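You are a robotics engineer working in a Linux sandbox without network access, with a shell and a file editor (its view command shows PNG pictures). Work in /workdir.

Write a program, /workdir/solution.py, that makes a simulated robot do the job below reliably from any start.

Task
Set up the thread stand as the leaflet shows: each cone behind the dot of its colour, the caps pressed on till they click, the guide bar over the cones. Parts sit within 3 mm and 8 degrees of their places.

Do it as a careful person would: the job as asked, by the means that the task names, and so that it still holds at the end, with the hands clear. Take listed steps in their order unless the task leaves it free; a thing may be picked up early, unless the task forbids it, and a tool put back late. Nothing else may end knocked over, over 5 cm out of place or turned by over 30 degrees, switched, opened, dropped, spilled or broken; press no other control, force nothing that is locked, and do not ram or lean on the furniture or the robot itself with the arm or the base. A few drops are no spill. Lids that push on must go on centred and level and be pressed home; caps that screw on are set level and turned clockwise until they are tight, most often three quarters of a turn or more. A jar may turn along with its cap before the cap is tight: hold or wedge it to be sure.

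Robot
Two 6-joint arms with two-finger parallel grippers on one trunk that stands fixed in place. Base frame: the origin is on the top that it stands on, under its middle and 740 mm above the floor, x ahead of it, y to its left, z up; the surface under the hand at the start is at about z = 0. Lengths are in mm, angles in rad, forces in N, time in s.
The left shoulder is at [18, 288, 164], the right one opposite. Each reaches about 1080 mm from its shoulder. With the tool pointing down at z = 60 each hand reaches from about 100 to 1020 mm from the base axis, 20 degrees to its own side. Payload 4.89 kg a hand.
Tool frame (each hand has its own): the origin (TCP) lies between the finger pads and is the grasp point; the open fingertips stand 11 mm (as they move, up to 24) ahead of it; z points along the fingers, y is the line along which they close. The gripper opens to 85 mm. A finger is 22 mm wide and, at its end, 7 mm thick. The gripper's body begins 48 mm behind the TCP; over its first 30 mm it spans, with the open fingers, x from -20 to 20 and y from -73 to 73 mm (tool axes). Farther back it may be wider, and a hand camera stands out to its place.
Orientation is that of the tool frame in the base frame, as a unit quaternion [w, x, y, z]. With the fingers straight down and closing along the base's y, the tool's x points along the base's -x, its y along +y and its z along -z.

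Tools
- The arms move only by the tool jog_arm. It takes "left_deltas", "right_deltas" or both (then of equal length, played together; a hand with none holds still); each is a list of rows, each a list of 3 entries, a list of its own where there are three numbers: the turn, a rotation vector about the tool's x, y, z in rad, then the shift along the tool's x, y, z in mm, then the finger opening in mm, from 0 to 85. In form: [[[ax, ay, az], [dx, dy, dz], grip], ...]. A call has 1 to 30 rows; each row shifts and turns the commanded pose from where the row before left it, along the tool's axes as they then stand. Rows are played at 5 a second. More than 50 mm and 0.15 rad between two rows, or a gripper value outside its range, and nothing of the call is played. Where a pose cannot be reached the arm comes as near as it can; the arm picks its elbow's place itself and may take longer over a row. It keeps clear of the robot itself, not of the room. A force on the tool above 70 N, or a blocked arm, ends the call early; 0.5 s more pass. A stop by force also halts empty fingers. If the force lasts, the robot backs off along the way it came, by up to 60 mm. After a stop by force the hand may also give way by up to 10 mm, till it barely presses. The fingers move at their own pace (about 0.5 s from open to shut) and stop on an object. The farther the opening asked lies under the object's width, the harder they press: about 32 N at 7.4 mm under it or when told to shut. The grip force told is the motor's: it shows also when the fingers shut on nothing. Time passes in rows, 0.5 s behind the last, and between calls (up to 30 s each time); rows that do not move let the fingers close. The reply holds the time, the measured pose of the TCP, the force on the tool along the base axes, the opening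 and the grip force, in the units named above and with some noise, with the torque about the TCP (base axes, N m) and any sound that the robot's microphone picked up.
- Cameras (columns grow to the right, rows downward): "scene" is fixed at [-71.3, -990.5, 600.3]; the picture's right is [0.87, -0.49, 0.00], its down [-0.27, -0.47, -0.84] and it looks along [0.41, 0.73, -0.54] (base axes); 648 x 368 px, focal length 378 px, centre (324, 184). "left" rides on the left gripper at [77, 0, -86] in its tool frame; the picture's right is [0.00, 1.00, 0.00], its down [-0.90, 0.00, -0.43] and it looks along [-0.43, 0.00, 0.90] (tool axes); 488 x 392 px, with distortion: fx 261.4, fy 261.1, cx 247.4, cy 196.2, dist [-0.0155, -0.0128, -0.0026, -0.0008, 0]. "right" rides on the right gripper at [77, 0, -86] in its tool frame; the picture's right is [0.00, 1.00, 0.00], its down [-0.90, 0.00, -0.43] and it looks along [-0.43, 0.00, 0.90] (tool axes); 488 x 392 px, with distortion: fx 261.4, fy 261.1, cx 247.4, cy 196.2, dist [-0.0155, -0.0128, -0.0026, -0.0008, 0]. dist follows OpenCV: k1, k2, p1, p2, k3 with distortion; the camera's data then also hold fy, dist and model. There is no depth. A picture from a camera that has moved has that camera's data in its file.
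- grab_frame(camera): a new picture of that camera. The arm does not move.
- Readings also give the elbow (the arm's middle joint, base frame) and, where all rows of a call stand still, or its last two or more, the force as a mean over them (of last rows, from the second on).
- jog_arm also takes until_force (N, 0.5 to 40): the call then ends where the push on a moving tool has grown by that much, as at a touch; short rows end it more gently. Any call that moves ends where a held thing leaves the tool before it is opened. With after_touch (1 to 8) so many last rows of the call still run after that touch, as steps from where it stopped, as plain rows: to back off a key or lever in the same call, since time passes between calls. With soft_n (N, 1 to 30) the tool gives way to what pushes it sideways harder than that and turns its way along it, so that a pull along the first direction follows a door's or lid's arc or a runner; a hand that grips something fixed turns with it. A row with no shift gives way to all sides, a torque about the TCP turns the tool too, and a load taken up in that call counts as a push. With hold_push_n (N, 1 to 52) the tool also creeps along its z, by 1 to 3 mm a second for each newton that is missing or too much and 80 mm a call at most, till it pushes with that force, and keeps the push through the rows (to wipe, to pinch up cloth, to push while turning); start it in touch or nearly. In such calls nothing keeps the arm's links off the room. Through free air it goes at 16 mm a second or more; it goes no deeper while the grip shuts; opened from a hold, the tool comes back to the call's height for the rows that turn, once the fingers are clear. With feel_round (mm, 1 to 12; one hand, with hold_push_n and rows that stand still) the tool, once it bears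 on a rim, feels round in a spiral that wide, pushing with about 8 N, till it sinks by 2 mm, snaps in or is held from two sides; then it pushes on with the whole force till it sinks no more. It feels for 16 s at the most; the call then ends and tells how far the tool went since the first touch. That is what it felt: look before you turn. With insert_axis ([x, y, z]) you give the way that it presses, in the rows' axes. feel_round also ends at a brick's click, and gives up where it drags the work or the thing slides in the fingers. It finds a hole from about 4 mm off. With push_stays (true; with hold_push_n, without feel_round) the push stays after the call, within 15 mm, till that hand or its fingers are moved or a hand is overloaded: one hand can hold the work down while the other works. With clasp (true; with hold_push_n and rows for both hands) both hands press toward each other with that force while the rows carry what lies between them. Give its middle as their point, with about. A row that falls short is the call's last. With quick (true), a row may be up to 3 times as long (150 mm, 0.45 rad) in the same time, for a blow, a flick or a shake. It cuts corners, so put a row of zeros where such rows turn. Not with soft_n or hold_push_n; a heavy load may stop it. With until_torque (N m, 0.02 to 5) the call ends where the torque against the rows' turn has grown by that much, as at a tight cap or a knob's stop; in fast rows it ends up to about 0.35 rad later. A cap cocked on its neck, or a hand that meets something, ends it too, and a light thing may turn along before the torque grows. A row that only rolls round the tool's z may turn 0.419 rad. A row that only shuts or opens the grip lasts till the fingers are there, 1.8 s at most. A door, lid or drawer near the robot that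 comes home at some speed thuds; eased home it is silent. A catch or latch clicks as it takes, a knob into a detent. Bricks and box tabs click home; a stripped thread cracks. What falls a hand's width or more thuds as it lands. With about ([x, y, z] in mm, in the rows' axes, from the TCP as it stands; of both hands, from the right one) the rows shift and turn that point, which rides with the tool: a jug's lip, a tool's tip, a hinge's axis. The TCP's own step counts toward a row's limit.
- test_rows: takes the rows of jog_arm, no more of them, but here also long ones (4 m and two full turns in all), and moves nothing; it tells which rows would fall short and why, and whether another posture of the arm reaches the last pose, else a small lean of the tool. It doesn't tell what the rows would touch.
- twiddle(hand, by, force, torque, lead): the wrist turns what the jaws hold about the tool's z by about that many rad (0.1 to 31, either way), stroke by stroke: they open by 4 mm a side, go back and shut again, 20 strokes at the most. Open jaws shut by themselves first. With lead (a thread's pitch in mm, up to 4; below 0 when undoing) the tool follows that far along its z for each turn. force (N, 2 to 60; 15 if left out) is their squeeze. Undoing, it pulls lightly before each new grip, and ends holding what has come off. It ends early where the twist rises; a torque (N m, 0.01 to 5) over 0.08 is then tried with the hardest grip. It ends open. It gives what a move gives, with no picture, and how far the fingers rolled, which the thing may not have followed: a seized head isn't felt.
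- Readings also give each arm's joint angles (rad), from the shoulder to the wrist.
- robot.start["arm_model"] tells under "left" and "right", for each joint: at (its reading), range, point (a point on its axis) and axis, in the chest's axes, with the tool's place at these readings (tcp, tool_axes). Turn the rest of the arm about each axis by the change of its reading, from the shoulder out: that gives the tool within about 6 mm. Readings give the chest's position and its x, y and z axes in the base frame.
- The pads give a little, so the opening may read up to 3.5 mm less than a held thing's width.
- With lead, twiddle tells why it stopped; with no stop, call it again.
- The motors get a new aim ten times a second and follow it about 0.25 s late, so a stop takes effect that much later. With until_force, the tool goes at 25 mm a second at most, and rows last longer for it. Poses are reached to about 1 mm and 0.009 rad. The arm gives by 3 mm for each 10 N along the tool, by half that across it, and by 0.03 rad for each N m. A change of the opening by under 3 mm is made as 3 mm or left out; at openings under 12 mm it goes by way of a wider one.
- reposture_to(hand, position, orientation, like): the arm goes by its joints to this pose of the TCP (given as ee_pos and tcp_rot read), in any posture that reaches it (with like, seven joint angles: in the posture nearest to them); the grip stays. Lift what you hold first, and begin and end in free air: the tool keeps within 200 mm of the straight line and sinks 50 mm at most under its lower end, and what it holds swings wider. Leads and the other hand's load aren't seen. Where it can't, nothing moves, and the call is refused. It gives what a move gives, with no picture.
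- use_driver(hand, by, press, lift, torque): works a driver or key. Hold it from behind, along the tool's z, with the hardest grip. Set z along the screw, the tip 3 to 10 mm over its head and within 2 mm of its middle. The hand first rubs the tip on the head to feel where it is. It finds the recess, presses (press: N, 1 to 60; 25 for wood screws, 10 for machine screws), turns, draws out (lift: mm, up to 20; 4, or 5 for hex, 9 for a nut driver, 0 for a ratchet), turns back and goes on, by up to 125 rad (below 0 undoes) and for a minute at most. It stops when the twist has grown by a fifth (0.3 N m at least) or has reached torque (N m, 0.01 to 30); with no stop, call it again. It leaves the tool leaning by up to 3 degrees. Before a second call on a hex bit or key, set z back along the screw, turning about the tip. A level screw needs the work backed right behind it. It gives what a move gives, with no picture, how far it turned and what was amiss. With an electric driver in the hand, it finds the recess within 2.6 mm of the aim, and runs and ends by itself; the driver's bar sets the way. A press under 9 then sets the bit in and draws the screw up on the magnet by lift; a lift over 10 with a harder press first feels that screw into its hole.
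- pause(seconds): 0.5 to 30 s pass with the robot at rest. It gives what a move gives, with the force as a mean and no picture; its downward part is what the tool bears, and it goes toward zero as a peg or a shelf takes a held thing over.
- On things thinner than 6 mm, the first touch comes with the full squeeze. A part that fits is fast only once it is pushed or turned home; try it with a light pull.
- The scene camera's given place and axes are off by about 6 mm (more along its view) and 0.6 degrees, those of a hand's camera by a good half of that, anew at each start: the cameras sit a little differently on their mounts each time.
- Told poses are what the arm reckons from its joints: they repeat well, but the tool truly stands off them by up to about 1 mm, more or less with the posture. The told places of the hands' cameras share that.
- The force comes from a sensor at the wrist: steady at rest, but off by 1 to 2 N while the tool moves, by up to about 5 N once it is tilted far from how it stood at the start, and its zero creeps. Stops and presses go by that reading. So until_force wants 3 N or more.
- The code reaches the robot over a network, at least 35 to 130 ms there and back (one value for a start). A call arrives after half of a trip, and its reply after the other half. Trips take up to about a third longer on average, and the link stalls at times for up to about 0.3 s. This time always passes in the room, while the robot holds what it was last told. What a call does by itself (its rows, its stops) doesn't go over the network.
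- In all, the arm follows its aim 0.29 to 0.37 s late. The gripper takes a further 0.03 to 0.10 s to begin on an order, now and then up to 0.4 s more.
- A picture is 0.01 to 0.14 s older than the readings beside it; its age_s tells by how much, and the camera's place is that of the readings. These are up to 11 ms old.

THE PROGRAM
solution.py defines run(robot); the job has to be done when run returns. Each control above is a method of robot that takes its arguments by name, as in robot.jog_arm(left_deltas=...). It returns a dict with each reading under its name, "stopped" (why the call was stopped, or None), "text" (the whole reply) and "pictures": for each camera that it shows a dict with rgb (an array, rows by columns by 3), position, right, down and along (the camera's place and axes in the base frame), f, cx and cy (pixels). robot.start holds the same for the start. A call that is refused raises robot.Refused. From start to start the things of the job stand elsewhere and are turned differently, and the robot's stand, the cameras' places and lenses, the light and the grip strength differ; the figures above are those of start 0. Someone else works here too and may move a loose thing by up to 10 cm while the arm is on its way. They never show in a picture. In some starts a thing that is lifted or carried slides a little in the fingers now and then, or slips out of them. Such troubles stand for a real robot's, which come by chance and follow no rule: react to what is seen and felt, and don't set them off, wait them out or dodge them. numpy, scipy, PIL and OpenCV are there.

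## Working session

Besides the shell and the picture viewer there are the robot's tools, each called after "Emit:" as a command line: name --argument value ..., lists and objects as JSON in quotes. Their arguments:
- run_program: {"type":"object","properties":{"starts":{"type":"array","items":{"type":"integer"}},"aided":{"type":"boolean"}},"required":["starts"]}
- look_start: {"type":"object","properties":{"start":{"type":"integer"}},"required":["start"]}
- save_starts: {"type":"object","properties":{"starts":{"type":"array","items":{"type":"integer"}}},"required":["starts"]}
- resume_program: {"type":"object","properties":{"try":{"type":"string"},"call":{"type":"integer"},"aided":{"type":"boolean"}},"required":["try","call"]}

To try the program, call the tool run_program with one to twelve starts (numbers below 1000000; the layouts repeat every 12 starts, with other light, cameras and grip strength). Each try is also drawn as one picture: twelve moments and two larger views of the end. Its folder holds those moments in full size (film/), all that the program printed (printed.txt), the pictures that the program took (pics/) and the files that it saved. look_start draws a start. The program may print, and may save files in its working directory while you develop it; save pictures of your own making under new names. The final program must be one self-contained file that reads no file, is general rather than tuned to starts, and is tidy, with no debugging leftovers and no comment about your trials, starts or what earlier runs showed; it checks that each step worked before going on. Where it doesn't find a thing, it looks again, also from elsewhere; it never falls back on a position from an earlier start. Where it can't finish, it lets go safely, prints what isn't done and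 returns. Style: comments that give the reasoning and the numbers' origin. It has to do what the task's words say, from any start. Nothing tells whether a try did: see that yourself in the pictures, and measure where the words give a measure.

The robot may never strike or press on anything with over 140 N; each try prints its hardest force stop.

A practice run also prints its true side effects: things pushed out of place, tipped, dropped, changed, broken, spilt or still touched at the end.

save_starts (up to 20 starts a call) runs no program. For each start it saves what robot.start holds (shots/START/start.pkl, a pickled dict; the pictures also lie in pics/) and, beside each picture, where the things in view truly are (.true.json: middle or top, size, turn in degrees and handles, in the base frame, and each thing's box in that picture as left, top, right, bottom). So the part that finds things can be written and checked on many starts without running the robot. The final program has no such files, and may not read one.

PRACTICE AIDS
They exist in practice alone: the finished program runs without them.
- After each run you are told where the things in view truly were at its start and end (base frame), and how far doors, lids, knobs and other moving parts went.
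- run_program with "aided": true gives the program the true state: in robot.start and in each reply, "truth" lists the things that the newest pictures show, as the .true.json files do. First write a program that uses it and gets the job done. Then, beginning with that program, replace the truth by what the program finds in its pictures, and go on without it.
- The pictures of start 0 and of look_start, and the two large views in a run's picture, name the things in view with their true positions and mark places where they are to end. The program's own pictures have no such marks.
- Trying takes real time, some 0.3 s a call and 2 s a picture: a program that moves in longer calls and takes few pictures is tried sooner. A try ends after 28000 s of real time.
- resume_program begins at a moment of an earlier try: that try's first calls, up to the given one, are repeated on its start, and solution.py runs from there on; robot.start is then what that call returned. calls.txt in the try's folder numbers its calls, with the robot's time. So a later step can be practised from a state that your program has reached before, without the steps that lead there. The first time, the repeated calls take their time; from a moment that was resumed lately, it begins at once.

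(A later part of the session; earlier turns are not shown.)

Emit:
run_program --starts '[71,72,73,74,75,76,77,78,79,80,81,82]'

```text
start 71: the program ran to its end; ended at 680 s after 597 calls; force stops 0; side effects: none; picture: runs/040_start71/film.png
truly, at the start (base frame, mm): thread stand base middle [406.0, -87.0, 74.0], turned -90.0 degrees; felt pad middle [107.0, 263.0, 5.0], turned -26.0 degrees; cone holder middle [534.0, -222.0, 24.0], turned -67.0 degrees; yellow thread cone middle [460.0, -404.0, 53.0], turned -84.0 degrees; felt pad middle [215.0, 320.0, 5.0], turned 106.0 degrees; cone holder middle [275.0, -226.0, 24.0], turned 51.0 degrees; green thread cone middle [444.0, 143.0, 53.0], turned -81.0 degrees; felt pad middle [299.0, 333.0, 5.0], turned 162.0 degrees; red thread cone middle [409.0, -319.0, 53.0], turned -99.0 degrees; felt pad middle [519.0, 268.0, 5.0], turned 39.0 degrees; cone holder middle [192.0, -545.0, 24.0], turned 21.0 degrees; blue thread cone middle [429.0, 233.0, 53.0], turned -92.0 degrees; square mast middle [566.0, -416.0, 111.0], turned -121.0 degrees; thread guide bar middle [235.0, -5.0, 13.0], turned -101.0 degrees; spool cap middle [262.0, 240.0, 8.0], turned -117.0 degrees; spool cap middle [387.0, -409.0, 8.0], turned -91.0 degrees
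truly, at the end (base frame, mm): thread stand base middle [406.0, -87.0, 74.0], turned -90.0 degrees; felt pad middle [397.0, 40.0, 22.0], turned 45.0 degrees; cone holder middle [398.0, -130.0, 50.0], turned -74.0 degrees; yellow thread cone middle [396.0, 41.0, 83.0], turned -69.0 degrees; felt pad middle [398.0, -44.0, 22.0], turned 122.0 degrees; cone holder middle [398.0, -214.0, 50.0], turned 36.0 degrees; green thread cone middle [397.0, -46.0, 83.0], turned -66.0 degrees; felt pad middle [397.0, -130.0, 22.0], turned 169.0 degrees; red thread cone middle [398.0, -129.0, 83.0], turned -99.0 degrees; felt pad middle [397.0, -215.0, 22.0], turned 45.0 degrees; blue thread cone middle [399.0, -215.0, 83.0], turned -137.0 degrees; square mast middle [451.0, -87.0, 123.0], turned -90.0 degrees; thread guide bar middle [422.0, -87.0, 220.0], turned -90.0 degrees; spool cap middle [397.0, 40.0, 145.0], turned -115.0 degrees; spool cap middle [398.0, -130.0, 145.0], turned -75.0 degrees; spool cap middle [398.0, -45.0, 145.0], turned -67.0 degrees
The thread stand is set up.

start 72: the program ran to its end; ended at 692 s after 584 calls; force stops 0; side effects: none; picture: runs/040_start72/film.png
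truly, at the start (base frame, mm): thread stand base middle [367.0, -152.0, 74.0], turned -89.0 degrees; felt pad middle [329.0, 262.0, 5.0], turned -35.0 degrees; yellow thread cone middle [427.0, -454.0, 53.0], turned -82.0 degrees; felt pad middle [269.0, 72.0, 5.0], turned -94.0 degrees; green thread cone middle [433.0, 90.0, 53.0], turned -98.0 degrees; felt pad middle [520.0, 9.0, 5.0], turned -113.0 degrees; cone holder middle [518.0, -214.0, 24.0], turned 158.0 degrees; red thread cone middle [485.0, -336.0, 53.0], turned -86.0 degrees; felt pad middle [282.0, 380.0, 5.0], turned -13.0 degrees; blue thread cone middle [509.0, 205.0, 53.0], turned 41.0 degrees; square mast middle [557.0, -550.0, 111.0], turned -121.0 degrees; thread guide bar middle [197.0, -147.0, 13.0], turned -78.0 degrees; spool cap middle [339.0, 181.0, 8.0], turned -88.0 degrees; spool cap middle [341.0, -486.0, 8.0], turned 39.0 degrees; spool cap middle [357.0, 70.0, 8.0], turned -70.0 degrees; spool cap middle [251.0, -357.0, 8.0], turned -109.0 degrees
truly, at the end (base frame, mm): thread stand base middle [366.0, -152.0, 74.0], turned -89.0 degrees; felt pad middle [357.0, -110.0, 22.0], turned -36.0 degrees; yellow thread cone middle [355.0, -23.0, 83.0], turned -65.0 degrees; felt pad middle [359.0, -195.0, 22.0], turned -133.0 degrees; green thread cone middle [358.0, -111.0, 83.0], turned -128.0 degrees; felt pad middle [361.0, -279.0, 22.0], turned -138.0 degrees; cone holder middle [362.0, -280.0, 50.0], turned 158.0 degrees; red thread cone middle [358.0, -194.0, 83.0], turned -85.0 degrees; felt pad middle [355.0, -25.0, 22.0], turned -16.0 degrees; blue thread cone middle [362.0, -280.0, 83.0], turned -3.0 degrees; square mast middle [411.0, -151.0, 123.0], turned -89.0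 degrees; thread guide bar middle [383.0, -151.0, 220.0], turned -89.0 degrees; spool cap middle [357.0, -109.0, 145.0], turned -69.0 degrees; spool cap middle [356.0, -24.0, 145.0], turned 70.0 degrees; spool cap middle [359.0, -194.0, 145.0], turned -112.0 degrees; spool cap middle [361.0, -279.0, 145.0], turned -109.0 degrees
The thread stand is set up.

start 73: the program ran to its end; ended at 767 s after 678 calls; force stops 0; side effects: none; picture: runs/040_start73/film.png
truly, at the start (base frame, mm): thread stand base middle [356.0, 100.0, 74.0], turned -91.0 degrees; felt pad middle [253.0, 482.0, 5.0], turned -179.0 degrees; cone holder middle [306.0, -404.0, 24.0], turned 149.0 degrees; yellow thread cone middle [418.0, -219.0, 53.0], turned -114.0 degrees; felt pad middle [351.0, 496.0, 5.0], turned 3.0 degrees; cone holder middle [113.0, 1.0, 24.0], turned -65.0 degrees; green thread cone middle [469.0, 330.0, 53.0], turned -4.0 degrees; felt pad middle [511.0, 244.0, 5.0], turned -28.0 degrees; cone holder middle [246.0, -249.0, 24.0], turned -95.0 degrees; red thread cone middle [487.0, -25.0, 53.0], turned -170.0 degrees; cone holder middle [148.0, -109.0, 24.0], turned -95.0 degrees; blue thread cone middle [478.0, 434.0, 53.0], turned -143.0 degrees; square mast middle [355.0, -318.0, 111.0], turned -99.0 degrees; thread guide bar middle [222.0, 139.0, 13.0], turned 91.0 degrees; spool cap middle [258.0, 359.0, 8.0], turned -124.0 degrees; spool cap middle [331.0, -221.0, 8.0], turned -125.0 degrees
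truly, at the end (base frame, mm): thread stand base middle [356.0, 100.0, 74.0], turned -91.0 degrees; felt pad middle [346.0, 58.0, 22.0], turned 154.0 degrees; yellow thread cone middle [350.0, 228.0, 83.0], turned -70.0 degrees; felt pad middle [348.0, 143.0, 22.0], turned -26.0 degrees; green thread cone middle [349.0, 142.0, 83.0], turned -5.0 degrees; felt pad middle [344.0, -28.0, 22.0], turned -19.0 degrees; red thread cone middle [346.0, 57.0, 83.0], turned -141.0 degrees; felt pad middle [350.0, 227.0, 22.0], turned 30.0 degrees; blue thread cone middle [343.0, -28.0, 83.0], turned -163.0 degrees; square mast middle [400.0, 99.0, 123.0], turned -91.0 degrees; thread guide bar middle [372.0, 99.0, 220.0], turned -91.0 degrees; spool cap middle [351.0, 228.0, 145.0], turned -98.0 degrees; spool cap middle [347.0, 58.0, 145.0], turned -142.0 degrees; spool cap middle [349.0, 143.0, 145.0], turned -91.0 degrees; spool cap middle [345.0, -27.0, 145.0], turned -104.0 degrees
Trying again: the pad is not where it was.
The thread stand is set up.

start 74: the program ran to its end; ended at 944 s after 790 calls; force stops 0; side effects: none; picture: runs/040_start74/film.png
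truly, at the start (base frame, mm): thread stand base middle [385.0, -101.0, 74.0], turned -97.0 degrees; felt pad middle [339.0, 287.0, 5.0], turned -4.0 degrees; cone holder middle [128.0, -557.0, 24.0], turned -135.0 degrees; yellow thread cone middle [524.0, -378.0, 53.0], turned -74.0 degrees; felt pad middle [545.0, 342.0, 5.0], turned 83.0 degrees; cone holder middle [382.0, -600.0, 24.0], turned 108.0 degrees; green thread cone middle [501.0, 139.0, 53.0], turned -80.0 degrees; felt pad middle [216.0, 361.0, 5.0], turned -27.0 degrees; cone holder middle [157.0, -282.0, 24.0], turned 22.0 degrees; red thread cone middle [425.0, -373.0, 53.0], turned -80.0 degrees; felt pad middle [130.0, 170.0, 5.0], turned 11.0 degrees; cone holder middle [568.0, -470.0, 24.0], turned 87.0 degrees; blue thread cone middle [479.0, 239.0, 53.0], turned -146.0 degrees; square mast middle [395.0, -510.0, 111.0], turned -98.0 degrees; thread guide bar middle [233.0, -58.0, 13.0], turned -92.0 degrees; spool cap middle [251.0, 174.0, 8.0], turned -109.0 degrees
truly, at the end (base frame, mm): thread stand base middle [385.0, -101.0, 74.0], turned -97.0 degrees; felt pad middle [373.0, -142.0, 22.0], turned -13.0 degrees; yellow thread cone middle [392.0, 28.0, 83.0], turned -80.0 degrees; felt pad middle [382.0, -57.0, 22.0], turned 74.0 degrees; green thread cone middle [382.0, -58.0, 83.0], turned -72.0 degrees; felt pad middle [391.0, 26.0, 22.0], turned -24.0 degrees; cone holder middle [363.0, -227.0, 50.0], turned -40.0 degrees; red thread cone middle [373.0, -142.0, 83.0], turned -74.0 degrees; felt pad middle [364.0, -226.0, 22.0], turned -141.0 degrees; cone holder middle [372.0, -142.0, 50.0], turned 100.0 degrees; blue thread cone middle [363.0, -226.0, 83.0], turned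 163.0 degrees; square mast middle [429.0, -106.0, 123.0], turned -97.0 degrees; thread guide bar middle [401.0, -103.0, 220.0], turned -96.0 degrees; spool cap middle [391.0, 27.0, 145.0], turned -101.0 degrees; spool cap middle [372.0, -142.0, 145.0], turned -131.0 degrees; spool cap middle [382.0, -58.0, 145.0], turned -110.0 degrees
Trying again: the pad slipped out of the fingers.
Trying again: the holder slipped out of the fingers.
Trying again: the right arm fell short of its aim.
The thread stand is set up.

start 75: the program ran to its end; ended at 1380 s after 1056 calls; force stops 0; side effects: none; picture: runs/040_start75/film.png
truly, at the start (base frame, mm): thread stand base middle [390.0, 21.0, 74.0], turned -88.0 degrees; felt pad middle [194.0, 419.0, 5.0], turned -10.0 degrees; cone holder middle [408.0, -201.0, 24.0], turned 84.0 degrees; yellow thread cone middle [413.0, -355.0, 53.0], turned -119.0 degrees; felt pad middle [335.0, 412.0, 5.0], turned 12.0 degrees; cone holder middle [449.0, -558.0, 24.0], turned 130.0 degrees; green thread cone middle [429.0, 252.0, 53.0], turned -160.0 degrees; felt pad middle [511.0, 80.0, 5.0], turned 2.0 degrees; cone holder middle [278.0, -373.0, 24.0], turned -165.0 degrees; red thread cone middle [510.0, -222.0, 53.0], turned -74.0 degrees; felt pad middle [159.0, 237.0, 5.0], turned 75.0 degrees; cone holder middle [390.0, -480.0, 24.0], turned 33.0 degrees; blue thread cone middle [545.0, 322.0, 53.0], turned -123.0 degrees; square mast middle [526.0, -400.0, 111.0], turned -122.0 degrees; thread guide bar middle [218.0, -77.0, 13.0], turned -111.0 degrees; spool cap middle [265.0, 264.0, 8.0], turned -71.0 degrees
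truly, at the end (base frame, mm): thread stand base middle [390.0, 21.0, 74.0], turned -88.0 degrees; felt pad middle [379.0, 148.0, 22.0], turned -13.0 degrees; cone holder middle [385.0, -107.0, 50.0], turned 77.0 degrees; yellow thread cone middle [379.0, 148.0, 83.0], turned -118.0 degrees; felt pad middle [380.0, 62.0, 22.0], turned 2.0 degrees; green thread cone middle [382.0, 64.0, 83.0], turned -158.0 degrees; felt pad middle [385.0, -107.0, 22.0], turned 13.0 degrees; red thread cone middle [384.0, -23.0, 83.0], turned -72.0 degrees; felt pad middle [383.0, -22.0, 22.0], turned 85.0 degrees; blue thread cone middle [385.0, -108.0, 83.0], turned -121.0 degrees; square mast middle [202.0, -320.0, 6.0], turned -90.0 degrees; thread guide bar middle [218.0, -77.0, 13.0], turned -111.0 degrees; spool cap middle [379.0, 148.0, 145.0], turned -67.0 degrees; spool cap middle [386.0, -107.0, 145.0], turned -90.0 degrees; spool cap middle [381.0, 63.0, 145.0], turned -94.0 degrees; spool cap middle [383.0, -22.0, 145.0], turned -109.0 degrees
Trying again: the mast slipped out of the fingers.
Trying again: the mast had fallen and is stood up first.
Trying again: the fingers shut to 0.0 mm on the mast.
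Trying again: the mast had fallen and is stood up first.
Trying again: the fingers shut to 0.0 mm on the mast.
Trying again: the mast slipped out of the fingers.
Trying again: the mast had fallen and is stood up first.
Trying again: the fingers shut to 0.0 mm on the mast.
Trying again: the mast had fallen and is stood up first.
Trying again: the fingers shut to 0.0 mm on the mast.
Not done: the mast could not be fitted. Still to fit: mast, bar

start 76: the program ran to its end; ended at 825 s after 736 calls; force stops 0; side effects: none; picture: runs/040_start76/film.png
truly, at the start (base frame, mm): thread stand base middle [379.0, -84.0, 74.0], turned -85.0 degrees; felt pad middle [402.0, 323.0, 5.0], turned 38.0 degrees; cone holder middle [102.0, -134.0, 24.0], turned 2.0 degrees; yellow thread cone middle [505.0, -403.0, 53.0], turned -96.0 degrees; felt pad middle [219.0, 363.0, 5.0], turned 121.0 degrees; cone holder middle [305.0, -543.0, 24.0], turned 90.0 degrees; green thread cone middle [431.0, 144.0, 53.0], turned -91.0 degrees; felt pad middle [130.0, -16.0, 5.0], turned 55.0 degrees; cone holder middle [219.0, -437.0, 24.0], turned -153.0 degrees; red thread cone middle [402.0, -352.0, 53.0], turned -87.0 degrees; felt pad middle [195.0, 128.0, 5.0], turned -126.0 degrees; cone holder middle [149.0, -223.0, 24.0], turned -60.0 degrees; blue thread cone middle [453.0, 227.0, 53.0], turned -117.0 degrees; square mast middle [549.0, -515.0, 111.0], turned -59.0 degrees; thread guide bar middle [244.0, -100.0, 13.0], turned -90.0 degrees; spool cap middle [323.0, 206.0, 8.0], turned -91.0 degrees
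truly, at the end (base frame, mm): thread stand base middle [379.0, -84.0, 74.0], turned -85.0 degrees; felt pad middle [368.0, -42.0, 22.0], turned 48.0 degrees; yellow thread cone middle [361.0, 42.0, 83.0], turned -76.0 degrees; felt pad middle [362.0, 42.0, 22.0], turned 138.0 degrees; green thread cone middle [367.0, -42.0, 83.0], turned -71.0 degrees; felt pad middle [382.0, -213.0, 22.0], turned 27.0 degrees; cone holder middle [381.0, -212.0, 50.0], turned -144.0 degrees; red thread cone middle [375.0, -127.0, 83.0], turned -83.0 degrees; felt pad middle [374.0, -127.0, 22.0], turned 177.0 degrees; blue thread cone middle [381.0, -213.0, 83.0], turned -158.0 degrees; square mast middle [424.0, -81.0, 123.0], turned 5.0 degrees; thread guide bar middle [396.0, -83.0, 220.0], turned -85.0 degrees; spool cap middle [368.0, -43.0, 145.0], turned -62.0 degrees; spool cap middle [361.0, 42.0, 145.0], turned -97.0 degrees; spool cap middle [375.0, -127.0, 145.0], turned -62.0 degrees; spool cap middle [381.0, -212.0, 145.0], turned -128.0 degrees
Trying again: the holder is not where it was.
The thread stand is set up.

start 77: the program ran to its end; ended at 739 s after 539 calls; force stops 0; side effects: none; picture: runs/040_start77/film.png
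truly, at the start (base frame, mm): thread stand base middle [420.0, 6.0, 74.0], turned -83.0 degrees; felt pad middle [122.0, 147.0, 5.0], turned 133.0 degrees; cone holder middle [244.0, -234.0, 24.0], turned 10.0 degrees; yellow thread cone middle [414.0, -315.0, 53.0], turned -95.0 degrees; felt pad middle [209.0, 428.0, 5.0], turned -164.0 degrees; cone holder middle [568.0, -337.0, 24.0], turned 134.0 degrees; green thread cone middle [518.0, 266.0, 53.0], turned -72.0 degrees; felt pad middle [122.0, 3.0, 5.0], turned -97.0 degrees; red thread cone middle [493.0, -226.0, 53.0], turned -10.0 degrees; felt pad middle [362.0, 475.0, 5.0], turned -15.0 degrees; cone holder middle [182.0, -352.0, 24.0], turned -81.0 degrees; blue thread cone middle [426.0, 304.0, 53.0], turned -54.0 degrees; square mast middle [452.0, -405.0, 111.0], turned -106.0 degrees; thread guide bar middle [256.0, 26.0, 13.0], turned -90.0 degrees; spool cap middle [328.0, 365.0, 8.0], turned -77.0 degrees; spool cap middle [339.0, -348.0, 8.0], turned 43.0 degrees
truly, at the end (base frame, mm): thread stand base middle [420.0, 6.0, 74.0], turned -83.0 degrees; felt pad middle [427.0, -121.0, 22.0], turned -176.0 degrees; cone holder middle [428.0, -121.0, 50.0], turned 9.0 degrees; yellow thread cone middle [396.0, 133.0, 83.0], turned -89.0 degrees; felt pad middle [396.0, 131.0, 22.0], turned -158.0 degrees; green thread cone middle [406.0, 46.0, 83.0], turned -65.0 degrees; felt pad middle [417.0, -37.0, 22.0], turned -139.0 degrees; red thread cone middle [417.0, -37.0, 83.0], turned -4.0 degrees; felt pad middle [407.0, 47.0, 22.0], turned -38.0 degrees; blue thread cone middle [427.0, -121.0, 83.0], turned -47.0 degrees; square mast middle [464.0, 11.0, 123.0], turned -83.0 degrees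; thread guide bar middle [436.0, 8.0, 220.0], turned -83.0 degrees; spool cap middle [407.0, 47.0, 145.0], turned -85.0 degrees; spool cap middle [396.0, 132.0, 145.0], turned 65.0 degrees; spool cap middle [417.0, -37.0, 145.0], turned -88.0 degrees; spool cap middle [427.0, -121.0, 145.0], turned -112.0 degrees
Trying again: the pad is not where it was.
The thread stand is set up.

start 78: the program ran to its end; ended at 697 s after 720 calls; force stops 0; side effects: none; picture: runs/040_start78/film.png
truly, at the start (base frame, mm): thread stand base middle [330.0, -50.0, 74.0], turned -90.0 degrees; cone holder middle [210.0, -323.0, 24.0], turned 38.0 degrees; yellow thread cone middle [494.0, -355.0, 53.0], turned -93.0 degrees; felt pad middle [493.0, 270.0, 5.0], turned -90.0 degrees; cone holder middle [439.0, -78.0, 24.0], turned -1.0 degrees; green thread cone middle [474.0, 65.0, 53.0], turned 0.0 degrees; red thread cone middle [390.0, -315.0, 53.0], turned -105.0 degrees; felt pad middle [193.0, 332.0, 5.0], turned 30.0 degrees; cone holder middle [219.0, -469.0, 24.0], turned 24.0 degrees; blue thread cone middle [367.0, 276.0, 53.0], turned -96.0 degrees; square mast middle [370.0, -471.0, 111.0], turned -101.0 degrees; spool cap middle [288.0, -358.0, 8.0], turned -106.0 degrees; spool cap middle [215.0, -249.0, 8.0], turned 27.0 degrees; leaflet middle [647.0, -23.0, 133.0], turned -89.0 degrees; mast holder middle [370.0, -471.0, 18.0], turned -101.0 degrees
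truly, at the end (base frame, mm): thread stand base middle [330.0, -50.0, 74.0], turned -90.0 degrees; felt pad middle [322.0, 78.0, 22.0], turned -63.0 degrees; cone holder middle [322.0, -92.0, 50.0], turned 25.0 degrees; yellow thread cone middle [321.0, 78.0, 83.0], turned -93.0 degrees; felt pad middle [321.0, -93.0, 22.0], turned -90.0 degrees; cone holder middle [321.0, -178.0, 50.0], turned -15.0 degrees; green thread cone middle [321.0, -8.0, 83.0], turned -30.0 degrees; felt pad middle [322.0, -178.0, 22.0], turned 167.0 degrees; red thread cone middle [322.0, -93.0, 83.0], turned -105.0 degrees; felt pad middle [321.0, -8.0, 22.0], turned 29.0 degrees; blue thread cone middle [322.0, -177.0, 83.0], turned -96.0 degrees; square mast middle [375.0, -50.0, 123.0], turned -90.0 degrees; thread guide bar middle [346.0, -49.0, 220.0], turned -90.0 degrees; spool cap middle [322.0, 78.0, 145.0], turned -111.0 degrees; spool cap middle [322.0, -92.0, 145.0], turned -111.0 degrees; spool cap middle [322.0, -7.0, 145.0], turned -47.0 degrees
The thread stand is set up.

start 79: the program ran to its end; ended at 904 s after 792 calls; force stops 0; side effects: none; picture: runs/040_start79/film.png
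truly, at the start (base frame, mm): thread stand base middle [386.0, -96.0, 74.0], turned -93.0 degrees; felt pad middle [343.0, 265.0, 5.0], turned 10.0 degrees; cone holder middle [187.0, -541.0, 24.0], turned -143.0 degrees; yellow thread cone middle [490.0, -423.0, 53.0], turned -92.0 degrees; felt pad middle [426.0, 390.0, 5.0], turned 5.0 degrees; cone holder middle [355.0, -549.0, 24.0], turned 118.0 degrees; green thread cone middle [485.0, 144.0, 53.0], turned -97.0 degrees; felt pad middle [46.0, 206.0, 5.0], turned -114.0 degrees; cone holder middle [262.0, -351.0, 24.0], turned -131.0 degrees; red thread cone middle [448.0, -325.0, 53.0], turned -85.0 degrees; felt pad middle [265.0, 86.0, 5.0], turned 100.0 degrees; cone holder middle [137.0, -282.0, 24.0], turned -80.0 degrees; blue thread cone middle [506.0, 237.0, 53.0], turned -103.0 degrees; square mast middle [447.0, -522.0, 111.0], turned -92.0 degrees; thread guide bar middle [228.0, -143.0, 13.0], turned -90.0 degrees; spool cap middle [226.0, 188.0, 8.0], turned -112.0 degrees
truly, at the end (base frame, mm): thread stand base middle [386.0, -96.0, 74.0], turned -93.0 degrees; felt pad middle [385.0, 33.0, 22.0], turned 112.0 degrees; yellow thread cone middle [385.0, 32.0, 83.0], turned -80.0 degrees; felt pad middle [379.0, -52.0, 22.0], turned -22.0 degrees; green thread cone middle [381.0, -52.0, 83.0], turned -81.0 degrees; felt pad middle [376.0, -138.0, 22.0], turned -106.0 degrees; cone holder middle [371.0, -223.0, 50.0], turned -136.0 degrees; red thread cone middle [376.0, -138.0, 83.0], turned -85.0 degrees; felt pad middle [371.0, -222.0, 22.0], turned 45.0 degrees; cone holder middle [376.0, -138.0, 50.0], turned -107.0 degrees; blue thread cone middle [372.0, -222.0, 83.0], turned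 -151.0 degrees; square mast middle [431.0, -98.0, 123.0], turned -93.0 degrees; thread guide bar middle [403.0, -96.0, 220.0], turned -93.0 degrees; spool cap middle [385.0, 32.0, 145.0], turned -101.0 degrees; spool cap middle [376.0, -138.0, 145.0], turned -27.0 degrees; spool cap middle [380.0, -53.0, 145.0], turned -72.0 degrees
Trying again: the pad slipped out of the fingers.
Trying again: no grip on the pad clears its neighbours.
Trying again: the holder is not where it was.
The thread stand is set up.

start 80: the program ran to its end; ended at 661 s after 602 calls; force stops 0; side effects: none; picture: runs/040_start80/film.png
truly, at the start (base frame, mm): thread stand base middle [380.0, -100.0, 74.0], turned -90.0 degrees; felt pad middle [175.0, 372.0, 5.0], turned 126.0 degrees; cone holder middle [246.0, -408.0, 24.0], turned 139.0 degrees; yellow thread cone middle [462.0, -423.0, 53.0], turned -81.0 degrees; felt pad middle [499.0, -32.0, 5.0], turned -152.0 degrees; green thread cone middle [495.0, 109.0, 53.0], turned -102.0 degrees; felt pad middle [117.0, -12.0, 5.0], turned -18.0 degrees; cone holder middle [112.0, -174.0, 24.0], turned -90.0 degrees; red thread cone middle [402.0, -327.0, 53.0], turned -93.0 degrees; felt pad middle [44.0, 104.0, 5.0], turned -94.0 degrees; cone holder middle [566.0, -272.0, 24.0], turned 172.0 degrees; blue thread cone middle [499.0, 231.0, 53.0], turned -106.0 degrees; square mast middle [368.0, -535.0, 111.0], turned -90.0 degrees; thread guide bar middle [249.0, -17.0, 13.0], turned -87.0 degrees; spool cap middle [405.0, 189.0, 8.0], turned -59.0 degrees; spool cap middle [259.0, -298.0, 8.0], turned 165.0 degrees
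truly, at the end (base frame, mm): thread stand base middle [380.0, -100.0, 74.0], turned -90.0 degrees; felt pad middle [372.0, 28.0, 22.0], turned 161.0 degrees; yellow thread cone middle [372.0, 26.0, 83.0], turned -66.0 degrees; felt pad middle [371.0, -227.0, 22.0], turned -162.0 degrees; green thread cone middle [371.0, -59.0, 83.0], turned -131.0 degrees; felt pad middle [372.0, -142.0, 22.0], turned -43.0 degrees; cone holder middle [372.0, -142.0, 50.0], turned -141.0 degrees; red thread cone middle [373.0, -143.0, 83.0], turned -93.0 degrees; felt pad middle [371.0, -57.0, 22.0], turned -15.0 degrees; cone holder middle [372.0, -227.0, 50.0], turned 178.0 degrees; blue thread cone middle [371.0, -228.0, 83.0], turned -151.0 degrees; square mast middle [425.0, -100.0, 123.0], turned -90.0 degrees; thread guide bar middle [396.0, -100.0, 220.0], turned -90.0 degrees; spool cap middle [372.0, 28.0, 145.0], turned -44.0 degrees; spool cap middle [372.0, -142.0, 145.0], turned 162.0 degrees; spool cap middle [372.0, -57.0, 145.0], turned 33.0 degrees
The thread stand is set up.

start 81: the program ran to its end; ended at 1146 s after 987 calls; force stops 0; side effects: none; picture: runs/040_start81/film.png
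truly, at the start (base frame, mm): thread stand base middle [371.0, -3.0, 74.0], turned -90.0 degrees; felt pad middle [248.0, 295.0, 5.0], turned 1.0 degrees; cone holder middle [524.0, -172.0, 24.0], turned -143.0 degrees; yellow thread cone middle [529.0, -286.0, 53.0], turned -65.0 degrees; felt pad middle [241.0, 372.0, 5.0], turned 172.0 degrees; cone holder middle [216.0, -397.0, 24.0], turned 152.0 degrees; green thread cone middle [447.0, 244.0, 53.0], turned 122.0 degrees; cone holder middle [537.0, -406.0, 24.0], turned -124.0 degrees; red thread cone middle [436.0, -236.0, 53.0], turned -79.0 degrees; felt pad middle [245.0, 211.0, 5.0], turned -102.0 degrees; cone holder middle [82.0, -232.0, 24.0], turned 85.0 degrees; blue thread cone middle [438.0, 380.0, 53.0], turned 68.0 degrees; square mast middle [399.0, -469.0, 111.0], turned -75.0 degrees; thread guide bar middle [199.0, -31.0, 13.0], turned -82.0 degrees; spool cap middle [331.0, 332.0, 8.0], turned -123.0 degrees; spool cap middle [320.0, -345.0, 8.0], turned -106.0 degrees
truly, at the end (base frame, mm): thread stand base middle [371.0, -3.0, 74.0], turned -90.0 degrees; felt pad middle [363.0, 40.0, 22.0], turned -29.0 degrees; yellow thread cone middle [363.0, 125.0, 83.0], turned -65.0 degrees; felt pad middle [363.0, 125.0, 22.0], turned 166.0 degrees; green thread cone middle [362.0, 39.0, 83.0], turned 122.0 degrees; felt pad middle [362.0, -46.0, 22.0], turned -82.0 degrees; cone holder middle [362.0, 125.0, 50.0], turned -108.0 degrees; red thread cone middle [362.0, -46.0, 83.0], turned -77.0 degrees; felt pad middle [362.0, -130.0, 22.0], turned -84.0 degrees; blue thread cone middle [362.0, -132.0, 83.0], turned 53.0 degrees; square mast middle [415.0, -3.0, 123.0], turned 180.0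 degrees; thread guide bar middle [387.0, -3.0, 220.0], turned -90.0 degrees; spool cap middle [363.0, 40.0, 145.0], turned -121.0 degrees; spool cap middle [363.0, 125.0, 145.0], turned -91.0 degrees; spool cap middle [363.0, -45.0, 145.0], turned -49.0 degrees; spool cap middle [362.0, -130.0, 145.0], turned -20.0 degrees
Trying again: the red slipped out of the fingers.
Trying again: the mast slipped out of the fingers.
Trying again: no grip on the mast clears its neighbours.
Trying again: no grip on the mast clears its neighbours.
Trying again: the mast had fallen and is stood up first.
Trying again: the mast stops -8 mm over its seat.
The thread stand is set up.

start 82: the program ran to its end; ended at 1257 s after 1134 calls; force stops 0; side effects: none; picture: runs/040_start82/film.png
truly, at the start (base frame, mm): thread stand base middle [338.0, -37.0, 74.0], turned -98.0 degrees; felt pad middle [203.0, 309.0, 5.0], turned 84.0 degrees; cone holder middle [206.0, -573.0, 24.0], turned 105.0 degrees; yellow thread cone middle [393.0, -386.0, 53.0], turned -109.0 degrees; felt pad middle [486.0, 289.0, 5.0], turned -118.0 degrees; cone holder middle [176.0, -357.0, 24.0], turned 95.0 degrees; green thread cone middle [485.0, 175.0, 53.0], turned -107.0 degrees; felt pad middle [431.0, 397.0, 5.0], turned -133.0 degrees; cone holder middle [40.0, -101.0, 24.0], turned -123.0 degrees; red thread cone middle [362.0, -288.0, 53.0], turned -107.0 degrees; felt pad middle [289.0, 399.0, 5.0], turned 112.0 degrees; cone holder middle [497.0, -453.0, 24.0], turned 0.0 degrees; blue thread cone middle [381.0, 274.0, 53.0], turned -65.0 degrees; square mast middle [331.0, -526.0, 111.0], turned -95.0 degrees; thread guide bar middle [174.0, 3.0, 13.0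], turned -96.0 degrees; spool cap middle [279.0, 304.0, 8.0], turned -95.0 degrees
truly, at the end (base frame, mm): thread stand base middle [338.0, -37.0, 74.0], turned -98.0 degrees; felt pad middle [324.0, -78.0, 23.0], turned 104.0 degrees; cone holder middle [336.0, 6.0, 51.0], turned 137.0 degrees; yellow thread cone middle [393.0, -386.0, 53.0], turned -109.0 degrees; felt pad middle [312.0, -162.0, 23.0], turned -155.0 degrees; cone holder middle [192.0, -447.0, 24.0], turned 108.0 degrees; green thread cone middle [485.0, 175.0, 53.0], turned -107.0 degrees; felt pad middle [348.0, 91.0, 23.0], turned -160.0 degrees; cone holder middle [313.0, -162.0, 51.0], turned 175.0 degrees; red thread cone middle [362.0, -288.0, 53.0], turned -107.0 degrees; felt pad middle [337.0, 7.0, 23.0], turned 102.0 degrees; cone holder middle [325.0, -78.0, 51.0], turned 5.0 degrees; blue thread cone middle [381.0, 274.0, 53.0], turned -65.0 degrees; square mast middle [331.0, -526.0, 111.0], turned -95.0 degrees; thread guide bar middle [174.0, 3.0, 13.0], turned -96.0 degrees; spool cap middle [279.0, 304.0, 8.0], turned -95.0 degrees
Trying again: the holder is not where it was.
Trying again: no holder is to be seen.
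Trying again: no holder is to be seen.
Trying again: no holder is to be seen.
Trying again: no holder is to be seen.
Trying again: no holder is to be seen.
Trying again: no holder is to be seen.
Trying again: no holder is to be seen.
Trying again: no holder is to be seen.
Trying again: no holder is to be seen.
Trying again: no holder is to be seen.
Not done: the holder could not be fitted. Still to fit: holder, blue, red, green, yellow, cap, cap, cap, cap, mast, bar
```

View /workdir/runs/040_start82/film.png

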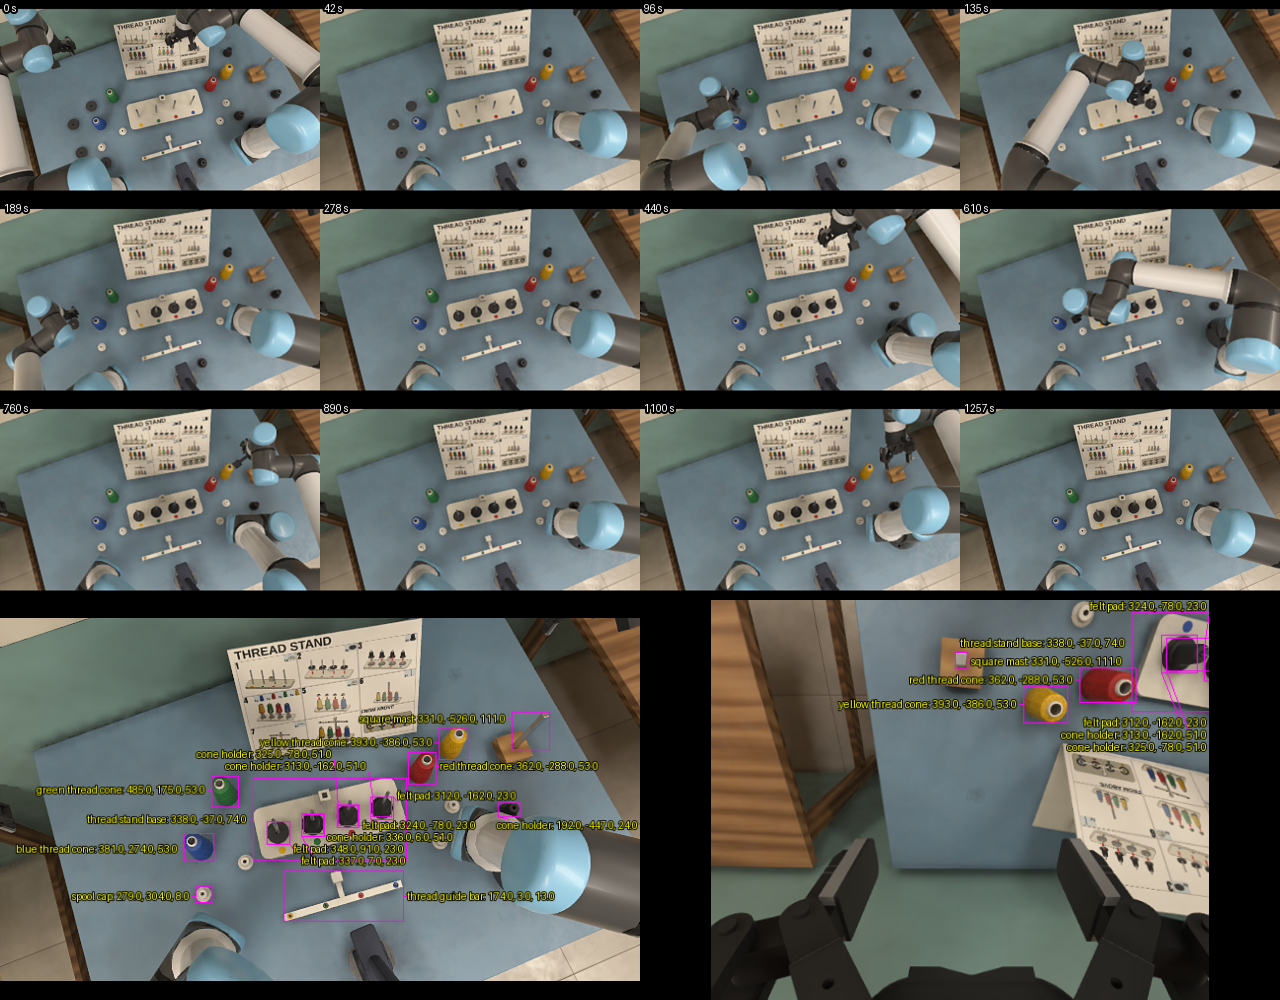

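View /workdir/runs/040_start75/film.png

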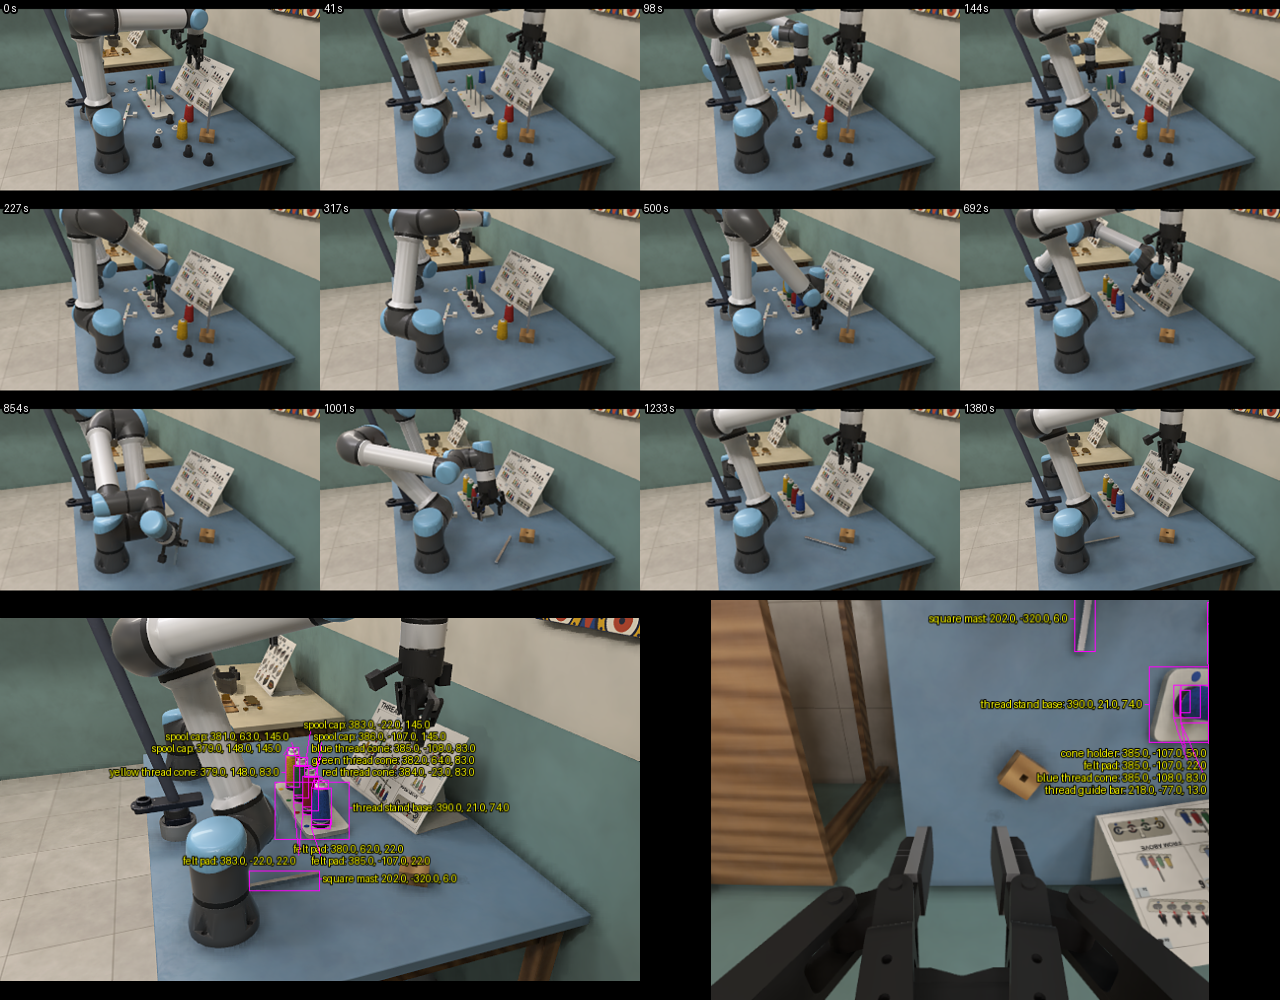

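```bash
cd /workdir; ls runs/040_start82 runs/040_start82/pics | head -30; ls runs/040_start82/pics | wc -l; head -5 runs/040_start82/calls.txt | cut -c1-300; cat dev/dbg.py; ls dev
```

```text
runs/040_start82:
calls.txt
film
film.png
pics
printed.txt
solution.py

runs/040_start82/pics:
000_left.json
000_left.png
000_right.json
000_right.png
000_scene.json
000_scene.png
009_left.json
009_left.png
012_left.json
012_left.png
015_left.json
015_left.png
019_left.json
019_left.png
022_left.json
022_left.png
028_right.json
028_right.png
031_right.json
031_right.png
034_right.json
520
1 1.3 s jog_arm
2 3.1 s jog_arm
3 5.8 s jog_arm
4 8.9 s jog_arm
5 9.2 s test_rows

# ---- dev only -------------------------------------------------------------------------------------------------
import pickle as _pk, time as _tm
class _Spy:
    def __init__(s, r):
        s._r = r; s.log = []; s.n = 0; s.last = r.start
    def __getattr__(s, k):
        f = getattr(s._r, k)
        if k in ('start', 'Refused') or not callable(f): return f
        def call(**kw):
            out = f(**kw); s.n += 1
            if k == 'jog_arm': s.last = out
            s.log.append((s.n, k, kw, out, _NOTE[:])); _NOTE.clear()
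            return out
        return call
def _pack(views, things):
    def one(v):
        d = {k: x for k, x in v.__dict__.items() if k not in ('arm', 'smooth')}; d['rgb'] = d['rgb'].astype(np.uint8); d['mount'] = v.arm.mount.copy(); d['width'] = v.arm.width; return d
    return dict(views=[one(v) for v in views], things=[(t.kind, t.frame) for t in things])
_NOTE = []
def note(*a): _NOTE.append(a)
_run = run
def run(robot):
    spy = _Spy(robot); globals()['SPY'] = spy; t = _tm.process_time()
    try:
        _run(spy)
    finally:
        spy.log.append((spy.n+1,'end',{},{},_NOTE[:]))
        _pk.dump(dict(start=robot.start, log=spy.log), open('log.pkl', 'wb'))
        print('cpu', round(_tm.process_time() - t))
a.png
b.png
ba1.py
build.sh
c.png
c1.py
col.py
col2.py
dbg.py
dims.py
e1.py
e2.py
e3.py
e4.py
e5.py
e6.py
e7.py
e8.py
e9.py
ed.py
ev.py
ff.py
fv.py
geo.py
gp.py
lg.py
lib0.py
lib1.py
m2.py
meas.py
mont.py
off.py
old.py
res.py
rp.py
scenes.png
sh.py
sl.py
sol.py
src
src_ctx7_backup
src_v1
st.py
sv.py
sv2.py
t1.py
t10.py
t2.py
t3.py
t4.py
t5.py
t6.py
t7.py
t8.py
t9.py
tr.py
tt.py
vw.py
x1.py
x2.py
x3.py
xd.py
xe.py
xf.py
xr.py
xr52.py
xr55.py
xr56.py
xs.py
```

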